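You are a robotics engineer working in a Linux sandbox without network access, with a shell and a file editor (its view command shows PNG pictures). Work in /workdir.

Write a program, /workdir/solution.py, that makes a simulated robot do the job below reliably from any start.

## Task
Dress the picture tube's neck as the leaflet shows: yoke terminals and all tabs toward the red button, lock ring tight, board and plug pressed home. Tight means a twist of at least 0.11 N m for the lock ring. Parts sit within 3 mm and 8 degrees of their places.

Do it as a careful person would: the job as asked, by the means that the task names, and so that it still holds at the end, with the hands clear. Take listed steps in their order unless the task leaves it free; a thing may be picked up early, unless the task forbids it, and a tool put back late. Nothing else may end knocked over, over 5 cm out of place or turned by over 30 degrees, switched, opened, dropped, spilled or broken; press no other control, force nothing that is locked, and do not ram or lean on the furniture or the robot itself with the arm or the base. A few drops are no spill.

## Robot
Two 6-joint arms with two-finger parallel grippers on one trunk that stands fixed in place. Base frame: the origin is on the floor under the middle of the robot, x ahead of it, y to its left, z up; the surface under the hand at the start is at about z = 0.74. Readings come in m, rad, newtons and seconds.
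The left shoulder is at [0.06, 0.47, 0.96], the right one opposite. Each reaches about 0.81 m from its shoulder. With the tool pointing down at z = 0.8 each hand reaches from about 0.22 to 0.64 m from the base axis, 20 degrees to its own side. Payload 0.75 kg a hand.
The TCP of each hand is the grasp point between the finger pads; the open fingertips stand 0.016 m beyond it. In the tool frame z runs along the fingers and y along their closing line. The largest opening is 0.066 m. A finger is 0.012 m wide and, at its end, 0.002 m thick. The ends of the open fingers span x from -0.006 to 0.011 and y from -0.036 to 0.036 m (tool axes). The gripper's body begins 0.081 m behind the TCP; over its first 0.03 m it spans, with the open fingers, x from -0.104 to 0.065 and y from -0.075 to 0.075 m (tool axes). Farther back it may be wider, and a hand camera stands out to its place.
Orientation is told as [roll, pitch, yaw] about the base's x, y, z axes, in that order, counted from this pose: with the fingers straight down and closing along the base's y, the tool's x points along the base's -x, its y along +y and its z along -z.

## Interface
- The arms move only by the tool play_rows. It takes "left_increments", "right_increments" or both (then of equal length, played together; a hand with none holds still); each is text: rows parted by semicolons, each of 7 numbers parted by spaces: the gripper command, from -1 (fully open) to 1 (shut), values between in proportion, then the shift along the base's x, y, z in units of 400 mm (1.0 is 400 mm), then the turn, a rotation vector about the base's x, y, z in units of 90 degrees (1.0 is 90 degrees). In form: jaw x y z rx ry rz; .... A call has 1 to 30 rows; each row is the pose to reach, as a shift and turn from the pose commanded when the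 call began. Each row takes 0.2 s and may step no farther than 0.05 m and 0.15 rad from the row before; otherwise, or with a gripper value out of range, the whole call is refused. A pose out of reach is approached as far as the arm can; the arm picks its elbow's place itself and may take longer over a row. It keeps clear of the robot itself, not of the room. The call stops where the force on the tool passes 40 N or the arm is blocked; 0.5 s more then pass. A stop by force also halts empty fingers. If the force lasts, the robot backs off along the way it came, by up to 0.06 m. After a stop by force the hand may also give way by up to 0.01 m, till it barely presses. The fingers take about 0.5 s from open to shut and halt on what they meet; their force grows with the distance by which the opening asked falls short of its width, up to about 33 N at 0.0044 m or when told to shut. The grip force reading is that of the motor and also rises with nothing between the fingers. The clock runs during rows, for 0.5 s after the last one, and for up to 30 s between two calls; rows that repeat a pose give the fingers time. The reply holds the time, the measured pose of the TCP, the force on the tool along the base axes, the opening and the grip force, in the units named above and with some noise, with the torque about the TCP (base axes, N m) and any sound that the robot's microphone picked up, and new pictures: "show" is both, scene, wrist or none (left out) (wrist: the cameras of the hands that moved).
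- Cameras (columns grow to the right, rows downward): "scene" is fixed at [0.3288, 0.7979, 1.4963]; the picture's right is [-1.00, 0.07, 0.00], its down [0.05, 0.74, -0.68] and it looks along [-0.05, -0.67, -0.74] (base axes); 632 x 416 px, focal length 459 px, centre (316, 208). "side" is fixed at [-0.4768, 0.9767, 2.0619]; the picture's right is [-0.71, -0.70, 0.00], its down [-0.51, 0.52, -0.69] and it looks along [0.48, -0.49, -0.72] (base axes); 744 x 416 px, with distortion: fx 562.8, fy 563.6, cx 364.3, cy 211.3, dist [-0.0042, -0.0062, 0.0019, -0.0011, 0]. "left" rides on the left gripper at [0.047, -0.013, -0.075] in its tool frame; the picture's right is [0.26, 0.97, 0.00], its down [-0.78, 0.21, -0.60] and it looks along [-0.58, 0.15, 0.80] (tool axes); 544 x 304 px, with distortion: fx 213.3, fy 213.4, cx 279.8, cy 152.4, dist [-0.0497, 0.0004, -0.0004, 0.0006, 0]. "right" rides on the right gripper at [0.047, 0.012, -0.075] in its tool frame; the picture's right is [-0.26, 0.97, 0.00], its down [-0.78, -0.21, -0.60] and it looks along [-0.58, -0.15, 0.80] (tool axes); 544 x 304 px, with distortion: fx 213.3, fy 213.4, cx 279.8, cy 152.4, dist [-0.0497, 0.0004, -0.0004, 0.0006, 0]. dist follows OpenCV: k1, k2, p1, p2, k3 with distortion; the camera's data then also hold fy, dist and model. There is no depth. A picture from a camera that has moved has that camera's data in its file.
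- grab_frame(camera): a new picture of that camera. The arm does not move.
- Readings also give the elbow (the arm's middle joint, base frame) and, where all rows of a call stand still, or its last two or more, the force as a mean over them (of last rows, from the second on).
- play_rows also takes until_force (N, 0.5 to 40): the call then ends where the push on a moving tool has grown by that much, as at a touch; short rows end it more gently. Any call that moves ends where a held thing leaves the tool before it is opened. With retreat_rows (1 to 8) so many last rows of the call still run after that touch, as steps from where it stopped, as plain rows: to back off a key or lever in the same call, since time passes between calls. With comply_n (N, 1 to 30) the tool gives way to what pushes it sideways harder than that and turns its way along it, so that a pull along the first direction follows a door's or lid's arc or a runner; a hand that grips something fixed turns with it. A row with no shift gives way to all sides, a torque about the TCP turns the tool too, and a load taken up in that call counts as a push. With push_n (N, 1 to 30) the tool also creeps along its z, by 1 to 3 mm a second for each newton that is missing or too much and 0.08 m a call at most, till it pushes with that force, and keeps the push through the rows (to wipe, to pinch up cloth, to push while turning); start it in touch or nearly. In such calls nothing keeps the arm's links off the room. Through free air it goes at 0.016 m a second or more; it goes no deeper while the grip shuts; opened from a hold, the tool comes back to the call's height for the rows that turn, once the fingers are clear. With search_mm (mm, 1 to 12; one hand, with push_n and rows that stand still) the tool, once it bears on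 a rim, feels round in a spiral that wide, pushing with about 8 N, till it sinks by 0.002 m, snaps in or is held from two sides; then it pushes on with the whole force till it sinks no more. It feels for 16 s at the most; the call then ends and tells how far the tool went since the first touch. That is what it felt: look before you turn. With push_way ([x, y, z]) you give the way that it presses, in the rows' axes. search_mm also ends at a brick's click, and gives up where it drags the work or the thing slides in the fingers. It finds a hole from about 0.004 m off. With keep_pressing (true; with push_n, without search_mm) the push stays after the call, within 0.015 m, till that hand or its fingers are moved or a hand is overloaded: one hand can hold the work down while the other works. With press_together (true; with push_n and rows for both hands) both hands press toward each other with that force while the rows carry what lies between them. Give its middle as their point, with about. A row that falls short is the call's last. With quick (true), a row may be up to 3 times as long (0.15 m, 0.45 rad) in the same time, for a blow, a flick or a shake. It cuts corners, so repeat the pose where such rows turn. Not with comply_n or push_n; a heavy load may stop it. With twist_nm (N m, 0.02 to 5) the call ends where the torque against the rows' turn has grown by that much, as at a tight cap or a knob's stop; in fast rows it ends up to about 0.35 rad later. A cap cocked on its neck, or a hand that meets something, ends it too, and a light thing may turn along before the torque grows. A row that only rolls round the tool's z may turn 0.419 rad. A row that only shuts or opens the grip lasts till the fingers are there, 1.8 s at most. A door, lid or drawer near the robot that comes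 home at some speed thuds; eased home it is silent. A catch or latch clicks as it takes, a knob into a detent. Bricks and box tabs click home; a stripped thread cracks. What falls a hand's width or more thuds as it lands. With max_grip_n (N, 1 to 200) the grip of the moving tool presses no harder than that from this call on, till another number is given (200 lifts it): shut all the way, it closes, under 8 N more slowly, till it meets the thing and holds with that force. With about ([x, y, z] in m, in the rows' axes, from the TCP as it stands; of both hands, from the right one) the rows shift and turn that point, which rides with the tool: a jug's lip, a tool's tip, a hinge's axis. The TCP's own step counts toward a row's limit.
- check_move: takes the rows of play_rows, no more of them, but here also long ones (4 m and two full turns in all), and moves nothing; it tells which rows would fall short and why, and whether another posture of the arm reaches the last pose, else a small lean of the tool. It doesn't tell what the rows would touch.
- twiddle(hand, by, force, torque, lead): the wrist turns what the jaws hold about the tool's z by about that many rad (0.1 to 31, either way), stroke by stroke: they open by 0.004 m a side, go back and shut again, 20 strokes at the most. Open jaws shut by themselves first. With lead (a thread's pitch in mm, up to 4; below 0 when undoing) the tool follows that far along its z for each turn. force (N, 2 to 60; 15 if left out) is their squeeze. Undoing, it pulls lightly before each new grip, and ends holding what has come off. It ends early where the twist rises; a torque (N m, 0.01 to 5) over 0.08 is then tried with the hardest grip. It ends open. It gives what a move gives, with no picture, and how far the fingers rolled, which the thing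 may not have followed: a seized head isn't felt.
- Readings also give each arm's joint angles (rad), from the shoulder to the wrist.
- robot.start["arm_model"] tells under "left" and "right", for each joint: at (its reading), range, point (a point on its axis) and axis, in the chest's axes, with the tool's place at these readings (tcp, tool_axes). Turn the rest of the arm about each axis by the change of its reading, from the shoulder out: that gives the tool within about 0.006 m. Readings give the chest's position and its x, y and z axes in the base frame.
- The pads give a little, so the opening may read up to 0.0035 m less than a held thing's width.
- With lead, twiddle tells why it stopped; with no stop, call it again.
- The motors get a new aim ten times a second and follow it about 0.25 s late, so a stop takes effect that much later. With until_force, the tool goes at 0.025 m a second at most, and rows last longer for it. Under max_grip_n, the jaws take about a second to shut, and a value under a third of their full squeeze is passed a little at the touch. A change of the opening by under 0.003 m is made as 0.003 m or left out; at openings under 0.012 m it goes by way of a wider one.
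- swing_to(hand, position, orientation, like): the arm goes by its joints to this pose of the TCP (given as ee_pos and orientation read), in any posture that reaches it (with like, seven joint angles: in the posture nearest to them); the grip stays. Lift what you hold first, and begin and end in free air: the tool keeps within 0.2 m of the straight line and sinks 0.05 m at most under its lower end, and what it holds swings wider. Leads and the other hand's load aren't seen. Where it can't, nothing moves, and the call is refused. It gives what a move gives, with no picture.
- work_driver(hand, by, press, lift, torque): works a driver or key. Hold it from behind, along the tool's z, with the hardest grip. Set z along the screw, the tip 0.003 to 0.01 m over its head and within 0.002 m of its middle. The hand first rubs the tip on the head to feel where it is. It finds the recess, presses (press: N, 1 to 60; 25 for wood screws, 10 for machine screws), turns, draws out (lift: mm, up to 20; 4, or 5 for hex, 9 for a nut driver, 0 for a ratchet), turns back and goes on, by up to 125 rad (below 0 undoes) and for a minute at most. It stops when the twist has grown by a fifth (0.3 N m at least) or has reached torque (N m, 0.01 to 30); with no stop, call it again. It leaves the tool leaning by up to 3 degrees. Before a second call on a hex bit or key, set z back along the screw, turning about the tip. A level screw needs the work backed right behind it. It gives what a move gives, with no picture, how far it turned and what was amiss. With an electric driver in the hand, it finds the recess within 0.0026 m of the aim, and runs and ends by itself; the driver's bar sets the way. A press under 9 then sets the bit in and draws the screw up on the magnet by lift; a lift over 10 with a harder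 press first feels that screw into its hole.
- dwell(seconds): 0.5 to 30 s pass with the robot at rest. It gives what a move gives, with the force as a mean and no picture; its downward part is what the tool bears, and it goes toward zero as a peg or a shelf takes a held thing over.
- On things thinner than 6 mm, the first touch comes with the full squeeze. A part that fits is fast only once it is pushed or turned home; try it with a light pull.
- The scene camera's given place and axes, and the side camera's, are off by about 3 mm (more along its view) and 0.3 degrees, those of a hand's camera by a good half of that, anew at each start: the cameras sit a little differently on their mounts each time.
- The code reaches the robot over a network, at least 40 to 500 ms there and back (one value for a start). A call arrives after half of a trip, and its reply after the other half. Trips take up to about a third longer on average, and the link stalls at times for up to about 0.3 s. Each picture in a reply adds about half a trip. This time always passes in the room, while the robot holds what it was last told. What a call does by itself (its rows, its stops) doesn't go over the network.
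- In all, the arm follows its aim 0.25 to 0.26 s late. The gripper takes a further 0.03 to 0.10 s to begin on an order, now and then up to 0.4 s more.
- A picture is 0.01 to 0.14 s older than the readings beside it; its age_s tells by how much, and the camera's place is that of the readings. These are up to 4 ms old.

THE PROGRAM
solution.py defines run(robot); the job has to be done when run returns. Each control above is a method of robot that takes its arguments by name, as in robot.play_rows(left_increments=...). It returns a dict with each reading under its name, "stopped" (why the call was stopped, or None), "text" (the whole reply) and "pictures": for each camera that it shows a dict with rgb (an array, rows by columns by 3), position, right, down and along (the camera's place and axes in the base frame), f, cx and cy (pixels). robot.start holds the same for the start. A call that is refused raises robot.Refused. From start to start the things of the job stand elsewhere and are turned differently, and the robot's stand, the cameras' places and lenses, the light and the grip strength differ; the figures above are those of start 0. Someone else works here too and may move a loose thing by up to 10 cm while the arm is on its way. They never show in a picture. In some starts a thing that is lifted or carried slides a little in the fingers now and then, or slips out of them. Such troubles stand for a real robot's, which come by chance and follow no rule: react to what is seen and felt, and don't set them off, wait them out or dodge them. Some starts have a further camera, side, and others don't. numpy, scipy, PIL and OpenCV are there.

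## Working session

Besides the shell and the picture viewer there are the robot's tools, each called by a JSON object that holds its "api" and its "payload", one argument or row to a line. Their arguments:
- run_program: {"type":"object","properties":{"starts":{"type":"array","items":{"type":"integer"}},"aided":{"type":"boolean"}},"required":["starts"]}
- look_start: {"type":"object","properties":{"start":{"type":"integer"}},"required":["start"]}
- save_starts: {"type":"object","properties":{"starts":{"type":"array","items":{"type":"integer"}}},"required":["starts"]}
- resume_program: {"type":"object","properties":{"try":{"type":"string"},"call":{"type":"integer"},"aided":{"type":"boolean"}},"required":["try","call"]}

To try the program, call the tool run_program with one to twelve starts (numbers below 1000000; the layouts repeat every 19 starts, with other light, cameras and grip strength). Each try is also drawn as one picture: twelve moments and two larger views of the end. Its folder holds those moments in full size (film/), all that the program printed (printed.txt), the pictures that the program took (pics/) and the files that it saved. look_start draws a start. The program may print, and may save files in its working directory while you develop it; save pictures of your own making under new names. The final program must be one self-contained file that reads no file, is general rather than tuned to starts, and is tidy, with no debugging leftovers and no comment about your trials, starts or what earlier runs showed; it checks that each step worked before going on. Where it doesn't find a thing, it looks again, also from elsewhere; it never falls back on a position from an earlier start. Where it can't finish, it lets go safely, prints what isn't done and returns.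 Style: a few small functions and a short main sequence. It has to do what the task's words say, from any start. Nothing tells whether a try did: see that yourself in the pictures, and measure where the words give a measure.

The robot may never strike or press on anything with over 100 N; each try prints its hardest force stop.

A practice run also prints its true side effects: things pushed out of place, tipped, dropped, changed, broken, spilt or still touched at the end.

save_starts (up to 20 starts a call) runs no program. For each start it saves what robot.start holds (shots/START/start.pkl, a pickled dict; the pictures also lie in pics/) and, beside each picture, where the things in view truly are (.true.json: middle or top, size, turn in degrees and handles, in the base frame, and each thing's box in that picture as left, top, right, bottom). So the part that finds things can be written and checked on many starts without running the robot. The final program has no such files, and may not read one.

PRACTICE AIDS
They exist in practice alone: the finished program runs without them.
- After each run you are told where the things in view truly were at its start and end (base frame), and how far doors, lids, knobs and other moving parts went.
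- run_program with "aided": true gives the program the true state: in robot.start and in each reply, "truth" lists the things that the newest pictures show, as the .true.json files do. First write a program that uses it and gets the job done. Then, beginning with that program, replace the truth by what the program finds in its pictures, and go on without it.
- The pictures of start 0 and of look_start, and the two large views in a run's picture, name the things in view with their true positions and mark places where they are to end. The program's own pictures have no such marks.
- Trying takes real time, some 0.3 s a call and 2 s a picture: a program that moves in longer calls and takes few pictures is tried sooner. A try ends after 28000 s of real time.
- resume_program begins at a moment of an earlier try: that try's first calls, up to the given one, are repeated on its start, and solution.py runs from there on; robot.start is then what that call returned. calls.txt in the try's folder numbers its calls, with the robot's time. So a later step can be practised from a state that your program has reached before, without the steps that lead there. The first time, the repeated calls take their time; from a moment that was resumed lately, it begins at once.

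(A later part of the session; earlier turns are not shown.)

```bash
cd /workdir; ls; cat src/10_geom.py; cat src/20_arm.py
```

```text
dev
pics
runs
shots
solution.py
src
start0
tools
v
import itertools

import cv2
import numpy as np
from scipy.optimize import least_squares
from scipy.spatial.transform import Rotation

MM = 0.001
DEG = np.pi / 180
X, Y, Z = np.eye(3)


class Trouble(Exception):
    """A step did not work out."""


# ---------------------------------------------------------------- geometry

def rot(vector):
    """Rotation matrix of a rotation vector."""
    return cv2.Rodrigues(np.asarray(vector, float))[0]


def rotvec(matrix):
    return Rotation.from_matrix(matrix).as_rotvec()


def frame(origin=(0, 0, 0), axes=np.eye(3)):
    pose = np.eye(4)
    pose[:3, :3], pose[:3, 3] = axes, origin
    return pose


def upright(origin, yaw=0.0):
    return frame(origin, rot(yaw * Z))


def inverse(pose):
    return frame(-pose[:3, :3].T @ pose[:3, 3], pose[:3, :3].T)


def apply(pose, points):
    return np.asarray(points) @ pose[:3, :3].T + pose[:3, 3]


def shifted(pose, shift):
    return frame(pose[:3, 3] + shift, pose[:3, :3])


def nudged(pose, change):
    """The pose shifted and turned (six numbers) in its own axes."""
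    return pose @ frame(change[:3], rot(change[3:6]))


def between(a, b, share):
    turn = rotvec(b[:3, :3] @ a[:3, :3].T)
    return frame(a[:3, 3] + share * (b[:3, 3] - a[:3, 3]), rot(share * turn) @ a[:3, :3])


def gap(a, b):
    """Distance and angle between two poses."""
    return np.linalg.norm(a[:3, 3] - b[:3, 3]), np.linalg.norm(rotvec(a[:3, :3] @ b[:3, :3].T))


def unit(v):
    return v / (np.linalg.norm(v, axis=-1, keepdims=True) + 1e-12)


def wrap(angle):
    return (angle + np.pi) % (2 * np.pi) - np.pi


def heading(pose):
    return np.arctan2(pose[1, 0], pose[0, 0])


def slant(pose):
    """Angle between a pose's z axis and the vertical."""
    return np.arccos(np.clip(pose[2, 2], -1, 1))


def ramp(value, zero, one):
    return np.clip((value - zero) / (one - zero), 0, 1)


def hand_axes(yaw, lean=0.0):
    """Tool axes with the fingers down, then leant so that they point along the yaw."""
    return rot(yaw * Z) @ rot((np.pi - lean) * Y)


# ---------------------------------------------------------------- the arms

JOINTS = [0, 1, 3, 4, 5, 6]
OPEN = 0.066
FINGERTIP = 0.016
DEAD_BAND = np.array([8.0, 20.0, 15.0, 5.0, 7.0, 11.0]) * MM
# Spread of the reading errors: joint zeros, sag of three joints, base shift, camera mount.
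ERROR_SPREAD = np.array([12, 15, 15, 40, 50, 40, 8, 6, 3, 12, 12, 12, 1.5, 1.5, 1.5, 3, 3, 3]) * MM


class Arm:
    """One arm: its kinematics, the errors of its readings, and moves that allow for joint friction."""

    def __init__(self, robot, name):
        self.robot, self.name = robot, name
        model = robot.start["arm_model"][name]
        points = np.array(model["point"])[JOINTS]
        self.side = np.sign(model["axis"][0][2])
        self.shoulder = points[1] + robot.start["chest position"]
        self.upper = np.linalg.norm(points[2] - points[1])
        self.fore = np.linalg.norm(points[4] - points[2])
        self.hand = np.linalg.norm(model["tcp"] - points[4])
        self.crank = np.pi / 2 - np.arctan2(points[2, 2] - points[1, 2], self.outward(model, points)) - model["at"][1]
        self.limits = np.array(model["range"])[JOINTS].T
        self.errors = np.zeros(len(ERROR_SPREAD))
        self.jaw = -1.0
        self.read(robot.start)
        self.mount = inverse(self.forward(np.array(model["at"])[JOINTS])) @ camera_pose(robot.start["pictures"][name])
        self.band = DEAD_BAND.copy()
        self.forget_aim()

    def outward(self, model, points):
        bearing = self.side * model["at"][0]
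        return (points[2] - points[1]) @ [np.cos(bearing), np.sin(bearing), 0]

    def links(self, q):
        """Elbow, wrist and tool axes at joint angles q."""
        swivel = rot(self.side * q[0] * Z)
        elbow = self.shoulder + self.upper * (swivel @ rot((q[1] + self.crank) * Y))[:, 2]
        forearm = swivel @ rot((q[1] + q[2]) * Y)
        axes = forearm @ rot(self.side * q[3] * Z) @ rot(q[4] * Y) @ rot(self.side * q[5] * Z)
        return elbow, elbow + self.fore * forearm[:, 2], axes

    def forward(self, q):
        _, wrist, axes = self.links(q)
        return frame(wrist + self.hand * axes[:, 2], axes)

    def backward(self, pose):
        """Joint angles (elbow up) for a tool pose; None if it is too far."""
        w = pose[:3, 3] - self.hand * pose[:3, 2] - self.shoulder
        c = (w @ w - self.upper ** 2 - self.fore ** 2) / (2 * self.upper * self.fore)
        if abs(c) > 1:
            return None
        bend, bearing = np.arccos(c), np.arctan2(w[1], w[0])
        rise = np.arctan2(np.hypot(w[0], w[1]), w[2]) - np.arctan2(self.fore * np.sin(bend), self.upper + self.fore * c)
        m = (rot(bearing * Z) @ rot((rise + bend) * Y)).T @ pose[:3, :3]
        return np.array([self.side * bearing, rise - self.crank, bend + self.crank,
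                         self.side * np.arctan2(m[1, 2], m[0, 2]), np.arccos(np.clip(m[2, 2], -1, 1)),
                         self.side * np.arctan2(m[2, 1], -m[2, 0])])

    def offsets(self, q, errors):
        sag = errors[6:9] * [np.sin(q[1] + self.crank), np.sin(q[1] + q[2]), np.sin(q[1] + q[2] + q[4])]
        return errors[:6] + [0, sag[0], sag[1], 0, sag[2], 0]

    def tool_at(self, q, errors=None):
        """Where the tool truly is when the joints read q."""
        errors = self.errors if errors is None else errors
        return shifted(self.forward(q + self.offsets(q, errors)), errors[9:12])

    def eye(self, errors=None):
        """The camera's pose in the tool frame."""
        errors = self.errors if errors is None else errors
        return frame(errors[12:15], rot(errors[15:18])) @ self.mount

    def joints_for(self, pose, margin=0.06):
        """The readings at which the tool is truly at the pose; None if it cannot get there."""
        q = self.backward(shifted(pose, -self.errors[9:12]))
        if q is None:
            return None
        q = q - self.offsets(q - self.errors[:6], self.errors)
        fits = (q > self.limits[0] + margin).all() and (q < self.limits[1] - margin).all()
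        return q if fits and q[2] > self.crank + 3 * margin and q[4] > 2 * margin else None

    @property
    def pose(self):
        return self.tool_at(self.q)

    def read(self, reply):
        self.reply = reply
        self.q = np.array(reply[self.name + "_joint angles"])[JOINTS]
        self.width = reply[self.name + "_gripper_width"]
        self.force = np.array(reply[self.name + "_force"])

    def forget_aim(self):
        """After a stop or a built-in skill the commanded pose is only known roughly."""
        self.aim = self.q.copy()
        self.lag_up, self.lag_down = self.band / 2, -self.band / 2

    def play(self, aims, **options):
        start = self.forward(self.aim)
        rows = []
        for aim in aims:
            pose = self.forward(aim)
            rows.append([self.jaw, *(pose[:3, 3] - start[:3, 3]) / 0.4,
                         *rotvec(pose[:3, :3] @ start[:3, :3].T) / (np.pi / 2)])
        text = ";".join(" ".join(f"{value:.6f}" for value in row) for row in rows)
        self.read(self.robot.play_rows(**{self.name + "_increments": text}, **options))
        self.aim = aims[-1]
        if self.reply["stopped"] or "push_n" in options:
            self.forget_aim()
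        return not self.reply["stopped"]

    def follow(self, path, rest=1, **options):
        """Go through these joint readings, aiming past each by the friction's dead band."""
        start, last, lag = self.q, self.q, self.aim - self.q
        was, way, aims = lag, np.zeros(6), []
        for q in path:
            step = np.sign(q - last) * (abs(q - last) > 0.7 * MM)
            way, last = np.where(step, step, way), np.where(step, q, last)
            lag = np.where(step > 0, self.lag_up, np.where(step < 0, self.lag_down, lag))
            aims.append(last + lag)
        aims += aims[-1:] * rest
        for first in range(0, len(aims), 30):
            if not self.play(aims[first:first + 30], **options):
                return False
        self.learn_band(self.q - start, way, was)
        return True

    def learn_band(self, moved, way, was):
        lag = self.aim - self.q
        up, down = (way > 0) & (moved > MM), (way < 0) & (moved < -MM)
        turned = (abs(moved) < 0.04) & (up & (was <= self.lag_down + MM) | down & (was >= self.lag_up - MM))
        self.band = np.where(turned, np.clip((self.band + abs(lag - was)) / 2, DEAD_BAND / 2, DEAD_BAND * 2), self.band)
        up |= (lag > self.lag_up) & ~down | (way > 0) & (abs(moved) > 0.04)
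        down |= (lag < self.lag_down) & ~up | (way < 0) & (abs(moved) > 0.04)
        self.lag_up = np.where(up, lag, np.where(down, lag + self.band, self.lag_up))
        self.lag_down = self.lag_up - self.band

    def line(self, goal, step):
        """Joint readings along the straight way to a pose."""
        here = self.pose
        distance, angle = gap(here, goal)
        count = int(max(distance / step, angle / 0.1)) + 1
        path = [self.joints_for(between(here, goal, (i + 1) / count), 0.02) for i in range(count)]
        if any(q is None for q in path):
            raise Trouble(f"the {self.name} arm cannot reach that far")
        return path

    def go(self, goal, step=0.02, **options):
        return self.follow(self.line(goal, step), **options)

    def settle(self, goal, within=0.8 * MM, tries=6):
        """Go to a pose and correct until the readings agree with it."""
        for _ in range(tries):
            distance, angle = gap(self.pose, goal)
            if distance < within and angle < within * 12:
                return True
            if not self.go(goal):
                return False
        return gap(self.pose, goal)[0] < 3 * within

    def swing(self, goal):
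        """Go by the joints to these readings."""
        count = 1
        while True:
            path = np.linspace(self.q, goal, count + 1)
            steps = np.array([gap(self.forward(a), self.forward(b)) for a, b in zip(path, path[1:])])
            if (steps < [0.028, 0.11]).all():
                return self.follow(path[1:], rest=0)
            count = max(count + 1, int(count * (steps / [0.028, 0.11]).max()))

    def grip(self, opening, newtons=200, rows=1):
        self.jaw = float(np.clip(1 - 2 * opening / OPEN, -1, 1))
        return self.play([self.aim] * rows, max_grip_n=newtons)

    def look(self):
        picture = self.robot.grab_frame(camera=self.name)["pictures"][self.name]
        q = self.backward(camera_pose(picture) @ inverse(self.mount))
        return View(picture, self, self.q if q is None else q)


def camera_pose(picture):
    axes = np.column_stack([picture["right"], picture["down"], picture["along"]])
    return frame(picture["position"], Rotation.from_matrix(axes).as_matrix())
```

```bash
cd /workdir; cat dev/vis0.py; cat dev/m1.py; cat tools/vt.py; cat tools/mont.py; ls runs runs/007_start8 runs/007_start8/pics; ls tools dev v
```

```text
from k2 import *
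from scipy.ndimage import map_coordinates
from scipy.optimize import least_squares
class View:
    def __init__(s,pic):
        s.rgb=pic['rgb'].astype(np.float32); s.p=np.array(pic['position'],float)
        s.R=Rot.from_matrix(np.c_[pic['right'],pic['down'],pic['along']]).as_matrix()
        s.f=np.array([pic['f'],pic.get('fy',pic['f'])]); s.c=np.array([pic['cx'],pic['cy']])-OFF
        s.d=np.array(pic.get('dist',np.zeros(5)),float); s.sm=cv2.GaussianBlur(s.rgb,(0,0),0.7)
    def px(s,X):
        z=np.maximum(X[...,2],1e-3); x=X[...,0]/z;y=X[...,1]/z; r=np.minimum(x*x+y*y,4); k1,k2,p1,p2,k3=s.d
        g=1+r*(k1+r*(k2+r*k3))
        return np.stack([x*g+2*p1*x*y+p2*(r+2*x*x),y*g+p1*(r+2*y*y)+2*p2*x*y],-1)*s.f+s.c
    def project(s,P,pose=None):
        p,R=pose or (s.p,s.R); return s.px((P-p)@R)
    def at(s,uv,img=None):
        img=s.sm if img is None else img
        u=uv.astype(np.float32); sh=u.shape[:-1]; u=u.reshape(-1,2)
        o=np.stack([map_coordinates(img[...,k],u.T[::-1],order=1,mode='nearest') for k in range(img.shape[2])],-1)
        return o.reshape(*sh,-1)
    def inside(s,uv,m=3): return (uv[...,0]>m)&(uv[...,1]>m)&(uv[...,0]<s.rgb.shape[1]-1-m)&(uv[...,1]<s.rgb.shape[0]-1-m)
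OFF=0.0
def circle(c,r,z,n=48):
    a=np.arange(n)*2*np.pi/n; u=np.c_[np.cos(a),np.sin(a),0*a]
    return np.r_[c[:2],z]+r*u,u
def show(v,uvs,name,s=3,box=None):
    im=cv2.resize(v.rgb.astype(np.uint8),None,fx=s,fy=s,interpolation=cv2.INTER_CUBIC)[:,:,::-1].copy()
    for uv,col in uvs:
        for u in uv:
            if abs(u).max()<3000: cv2.circle(im,tuple(np.round(((u+.5)*s-.5)*4).astype(int)),3,col,-1,cv2.LINE_AA,2)
    if box: im=im[box[1]*s:box[3]*s,box[0]*s:box[2]*s]
    cv2.imwrite(name,im)
def feat(c):
    L=np.log(c+6); return np.stack([L.mean(-1),L[...,0]-L[...,1]-.12,L[...,1]-L[...,2]-.12],-1)
def ramp(x,a,b): return np.clip((x-a)/(b-a),0,1)
HUES={'red':(8,20,.6),'yellow':(84,13,.8),'blue':(-130,25,.42),'orange':(54,14,.8),'green':(138,25,.55)}
GREYS={'grey':(3.75,5.0),'white':(4.45,6),'black':(0,4.1)}
def like(F,name):
    l,a,b=np.moveaxis(F,-1,0); c=np.hypot(a,b)
    if name in HUES:
        h,w,m=HUES[name]; d=abs((np.degrees(np.arctan2(b,a))-h+180)%360-180)
        return ramp(d,w*1.4,w*.7)*ramp(c,m*.75,m*1.15)
    lo,hi=GREYS[name]
    return ramp(c,.2,.1)*ramp(a,-.14,-.07)*ramp(l,lo-.15,lo+.15)*ramp(l,hi+.15,hi-.15)
def ortho(v,z,lo,hi,step,pose=None,img=None):
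    xs=np.arange(lo[0],hi[0],step);ys=np.arange(lo[1],hi[1],step)
    X,Y=np.meshgrid(xs,ys,indexing='ij');P=np.dstack([X,Y,X*0+z]); p,R=pose or (v.p,v.R)
    uv=v.project(P,pose).astype(np.float32); C=(P-p)@R; ok=v.inside(uv,1)&(C[...,2]>.55*np.hypot(C[...,0],C[...,1]))
    return cv2.remap(v.sm if img is None else img,uv[...,0],uv[...,1],cv2.INTER_LINEAR),ok,P
def annulus(r0,r1,step,n):
    g=np.hypot(*np.mgrid[-n:n+1,-n:n+1])*step; k=ramp(g,r0-step/2,r0+step/2)*ramp(g,r1+step/2,r1-step/2); return (k/k.sum()).astype(np.float32)
def steps(v,uv,n,w,colour):
    """edge offsets along n (pointing out of the coloured thing)"""
    t=np.arange(-w-3,w+3.01,.5); c=v.at(uv[:,None]+n[:,None]*t[:,None]); m=like(feat(c),colour)
    cs=np.cumsum(m,1); k=np.arange(6,len(t)-6)
    sc=(cs[:,k-1]-cs[:,k-6])/5-(cs[:,k+5]-cs[:,k])/5-0.02*abs(t[k])
    b=k[sc.argmax(1)]; q=sc.max(1); t0=t[b]
    for _ in range(2):
        s=np.arange(-2.5,2.6,.5); c=v.at(uv[:,None]+n[:,None]*(t0[:,None]+s)[...,None])
        d=c[:,0]-c[:,-1]; al=np.clip(((c-c[:,-1:])*d[:,None]).sum(2)/((d*d).sum(1)[:,None]+1e-6),0,1)
        t0=t0-2.5+(al[:,1:]+al[:,:-1]).sum(1)*.25
    return t0,(q>.35)&(abs(t0-t[b])<1.8)&(np.linalg.norm(d,axis=1)>10)
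import pickle
class View:
    def __init__(s,pic,arm,q): s.pic=pic;s.q=q;s.arm=arm.name
def run(robot):
    np.set_printoptions(precision=1,suppress=True,linewidth=200)
    A={h:Arm(robot,h) for h in('left','right')}; out=[]
    cal=pickle.load(open('/workdir/v/cal8.pkl','rb'))
    for h,a in A.items():
        a.errors=cal[h]; print(a.crank,a.upper,a.fore,a.hand,a.mount[:3,3]*1e3)
    def shot(a,tag):
        v=a.look(); out.append((tag,a.name,v.pic,v.q,a.tool_at(v.q)@a.eye())); return v
    def visit(a,pose,tag):
        q=a.joints_for(pose)
        if q is None: print('no',tag); return
        a.swing(q); e=[]
        for i in range(5):
            d,an=gap(a.pose,pose); e.append(d*1e3)
            if d<.5*MM: break
            a.go(pose)
        v=shot(a,tag); print(tag,np.array(e),'true %.1f'%(gap(a.tool_at(v.q),pose)[0]*1e3),(v.q-a.q)*1e3,a.band*1e3)
    def aimed(pt,yaw,lean,off):
        R=hand_axes(yaw,lean); return frame(np.array(pt)-R@np.array(off),R)
    L,R=A['left'],A['right']; T=np.array([.375,0,0])
    visit(R,frame((.3,-.35,1.03),hand_axes(0)),'park')
    visit(L,frame((.3,.2,1.03),hand_axes(0,.5)),'park')
    for yaw in(-.3,-.9,-1.5):
        visit(L,aimed(T+[0,0,.925],yaw,.9,(-.005,0,.05)),'neck')
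        visit(L,aimed(T+[0,0,.925],yaw,.5,(.01,0,.035)),'neck')
    visit(L,aimed(T+[0,0,.88],-.7,.9,(-.005,0,.06)),'neck')
    visit(L,frame((.3,.2,1.0),hand_axes(0,.5)),'park')
    Yk=np.array([.384,.19,0])
    visit(L,aimed(Yk+[0,0,.83],-1.3,.0,(.02,0,.04)),'yoke')
    visit(L,aimed(Yk+[0,0,.83],0,-.2,(.03,0,.03)),'yoke')
    for yaw in(0,-.8,-1.5):
        visit(L,aimed(Yk+[0,0,.80],yaw,.75,(.01,0,.07)),'yoke')
    visit(L,frame((.3,.3,1.03),hand_axes(0,.2)),'park')
    for yaw in(0,.8,1.5):
        visit(R,aimed(T+[0,0,.925],yaw,.9,(-.005,0,.05)),'neck')
    visit(R,frame((.35,-.22,.98),hand_axes(0,.2)),'park')
    B=np.array([.455,-.18,.76])
    for yaw,lean in((0,0),(0,.7),(.8,.7),(1.5,.7),(1.5,0)):
        visit(R,aimed(B,yaw,lean,(.0,0,.045)),'board')
    visit(R,frame((.35,-.25,.9),hand_axes(0,.2)),'park')
    for yaw,lean in((0,0),(0,.6),(1.5,.6),(-1.2,.6),(-1.2,0)):
        visit(R,aimed((.404,-.335,.754),yaw,lean,(.0,0,.04)),'plug')
    pickle.dump(out,open('M.pkl','wb'))
import sys
sys.path.insert(0,'tools');sys.path.insert(0,'dev')
from vis0 import *
def grid(im,lo,step,tick=.01):
    for ax in(0,1):
        for t in np.arange(np.ceil(lo[ax]/tick)*tick,lo[ax]+im.shape[ax]*step,tick):
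            i=int(round((t-lo[ax])/step))
            if i>=im.shape[ax]: continue
            if ax==0: im[i,::6]=(0,255,255); cv2.putText(im,f'{t*1e3:.0f}',(0,i),0,.35,(0,255,255))
            else: im[::6,i]=(0,255,255); cv2.putText(im,f'{t*1e3:.0f}',(i,10),0,.35,(0,255,255))
    return im
def side(v,c,z0,z1,w,step,tick=.01):
    d=(np.r_[c[:2],0]-v.p)*[1,1,0];d/=np.linalg.norm(d);u=np.cross(d,[0,0,1])
    Z,U=np.meshgrid(np.arange(-z1,-z0,step),np.arange(-w,w,step),indexing='ij');P=np.r_[c[:2],0]+U[...,None]*u-Z[...,None]*np.array([0,0,1])
    uv=v.project(P).astype(np.float32); im=cv2.remap(v.rgb,uv[...,0],uv[...,1],cv2.INTER_CUBIC)
    return grid(np.clip(im*1.3,0,255).astype(np.uint8)[:,:,::-1].copy(),(-z1,-w),step,tick)
def top(v,c,z,w,step,tick=.01):
    lo=np.array(c[:2])-w; im,ok,P=ortho(v,z,lo,lo+2*w,step,img=v.rgb)
    return grid(np.clip(im*1.3,0,255).astype(np.uint8)[:,:,::-1].copy(),lo-np.array(c[:2]),step,tick)
import sys
from PIL import Image, ImageDraw
# mont.py cols scale [r] files...
a=sys.argv[1:]; cols=int(a[0]); s=float(a[1]); a=a[2:]
rot=a[0]=='r'
if rot:a=a[1:]
crop=None
if ',' in a[0]: crop=tuple(map(int,a[0].split(','))); a=a[1:]
ims=[]
for f in a:
    im=Image.open(f).convert('RGB')
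    if crop: im=im.crop(crop)
    if rot: im=im.rotate(180)
    im=im.resize((int(im.width*s),int(im.height*s)),Image.BICUBIC)
    ImageDraw.Draw(im).text((3,3),f.split('/')[-1][:-4],fill=(0,255,255))
    ims.append(im)
w=max(i.width for i in ims);h=max(i.height for i in ims)
W=Image.new('RGB',(w*cols,h*((len(ims)+cols-1)//cols)))
for k,i in enumerate(ims): W.paste(i,(w*(k%cols),h*(k//cols)))
W.save('/workdir/v/a.png')
runs:
002_start3
003_start3
004_start15
005_start8
006_start1
006_start8
007_start8

runs/007_start8:
calls.txt
film
film.png
pics
printed.txt
solution.py

runs/007_start8/pics:
000_left.json
000_left.png
000_right.json
000_right.png
000_scene.json
000_scene.png
000_side.json
000_side.png
008_right.json
008_right.png
015_left.json
015_left.png
024_left.json
024_left.png
032_left.json
032_left.png
040_left.json
040_left.png
049_left.json
049_left.png
057_left.json
057_left.png
065_left.json
065_left.png
074_left.json
074_left.png
082_left.json
082_left.png
091_left.json
091_left.png
099_left.json
099_left.png
107_left.json
107_left.png
113_left.json
113_left.png
121_left.json
121_left.png
129_left.json
129_left.png
136_right.json
136_right.png
144_right.json
144_right.png
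152_right.json
152_right.png
160_right.json
160_right.png
168_right.json
168_right.png
176_right.json
176_right.png
dev:
base0.py
e1.py
e2.py
e3.py
e4.py
k2.py
kin.py
m1.py
vis0.py

tools:
bundle.py
col.py
crop.py
dim.py
fr.py
mont.py
pose.py
tube.py
vt.py

v:
V.pkl
a.png
cal8.pkl
cush0.png
left.png
left0.png
left1.png
left10.png
left11.png
left12.png
left13.png
left14.png
left15.png
left16.png
left17.png
left18.png
left19.png
left2.png
left20.png
left21.png
left22.png
left23.png
left24.png
left25.png
left26.png
left27.png
left28.png
left29.png
left3.png
left4.png
left5.png
left6.png
left7.png
left8.png
left9.png
lock0.png
o1.txt
right.png
right0.png
right1.png
right10.png
right11.png
right12.png
right13.png
right14.png
right15.png
right16.png
right17.png
right18.png
right19.png
right2.png
right20.png
right21.png
right22.png
right23.png
right24.png
right25.png
right26.png
right27.png
right28.png
right29.png
right3.png
right4.png
right5.png
right6.png
right7.png
right8.png
right9.png
ring0.png
ring1.png
```

View /workdir/start0/pics/000_scene.png

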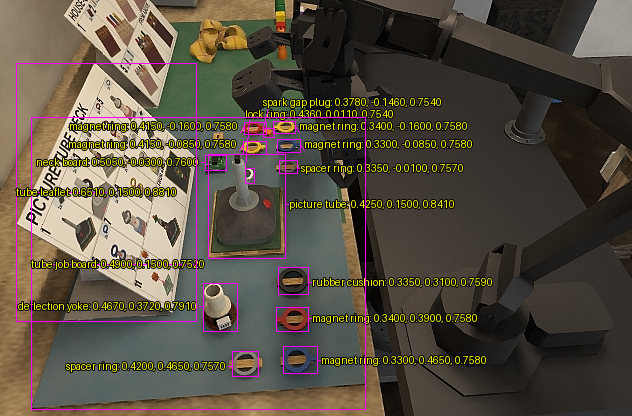

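```bash
cd /workdir; python tools/mont.py 3 1 r runs/007_start8/pics/0{24,32,40,49,57,65,74,91,99}_left.png runs/007_start8/pics/1{07,13,21}_left.png runs/007_start8/pics/1{36,44,52}_right.png; cat runs/007_start8/pics/024_left.json; ls runs/003_start3 runs/003_start3/pics
```

```text
{"position": [0.249, 0.0225, 0.9638], "right": [0.1648, 0.9706, -0.1753], "down": [0.0419, 0.1707, 0.9844], "along": [0.9854, -0.1696, -0.0125], "f": 213.3, "cx": 279.8, "cy": 152.4, "fy": 213.4, "dist": [-0.0497, 0.0004, -0.0004, 0.0006, 0], "model": "radial", "age_s": 0.075}runs/003_start3:
calls.txt
film
film.png
leaf0.pkl
leaf0.png
leaf1.pkl
leaf1.png
leaf2.pkl
leaf2.png
leaf3.pkl
leaf3.png
leaf4.pkl
leaf4.png
leaf5.pkl
leaf5.png
leaf6.pkl
leaf6.png
leaf7.pkl
leaf7.png
pics
printed.txt
solution.py

runs/003_start3/pics:
000_left.json
000_left.png
000_right.json
000_right.png
000_scene.json
000_scene.png
000_side.json
000_side.png
005_right.json
005_right.png
008_right.json
008_right.png
011_right.json
011_right.png
015_right.json
015_right.png
019_right.json
019_right.png
022_right.json
022_right.png
027_right.json
027_right.png
034_left.json
034_left.png
```

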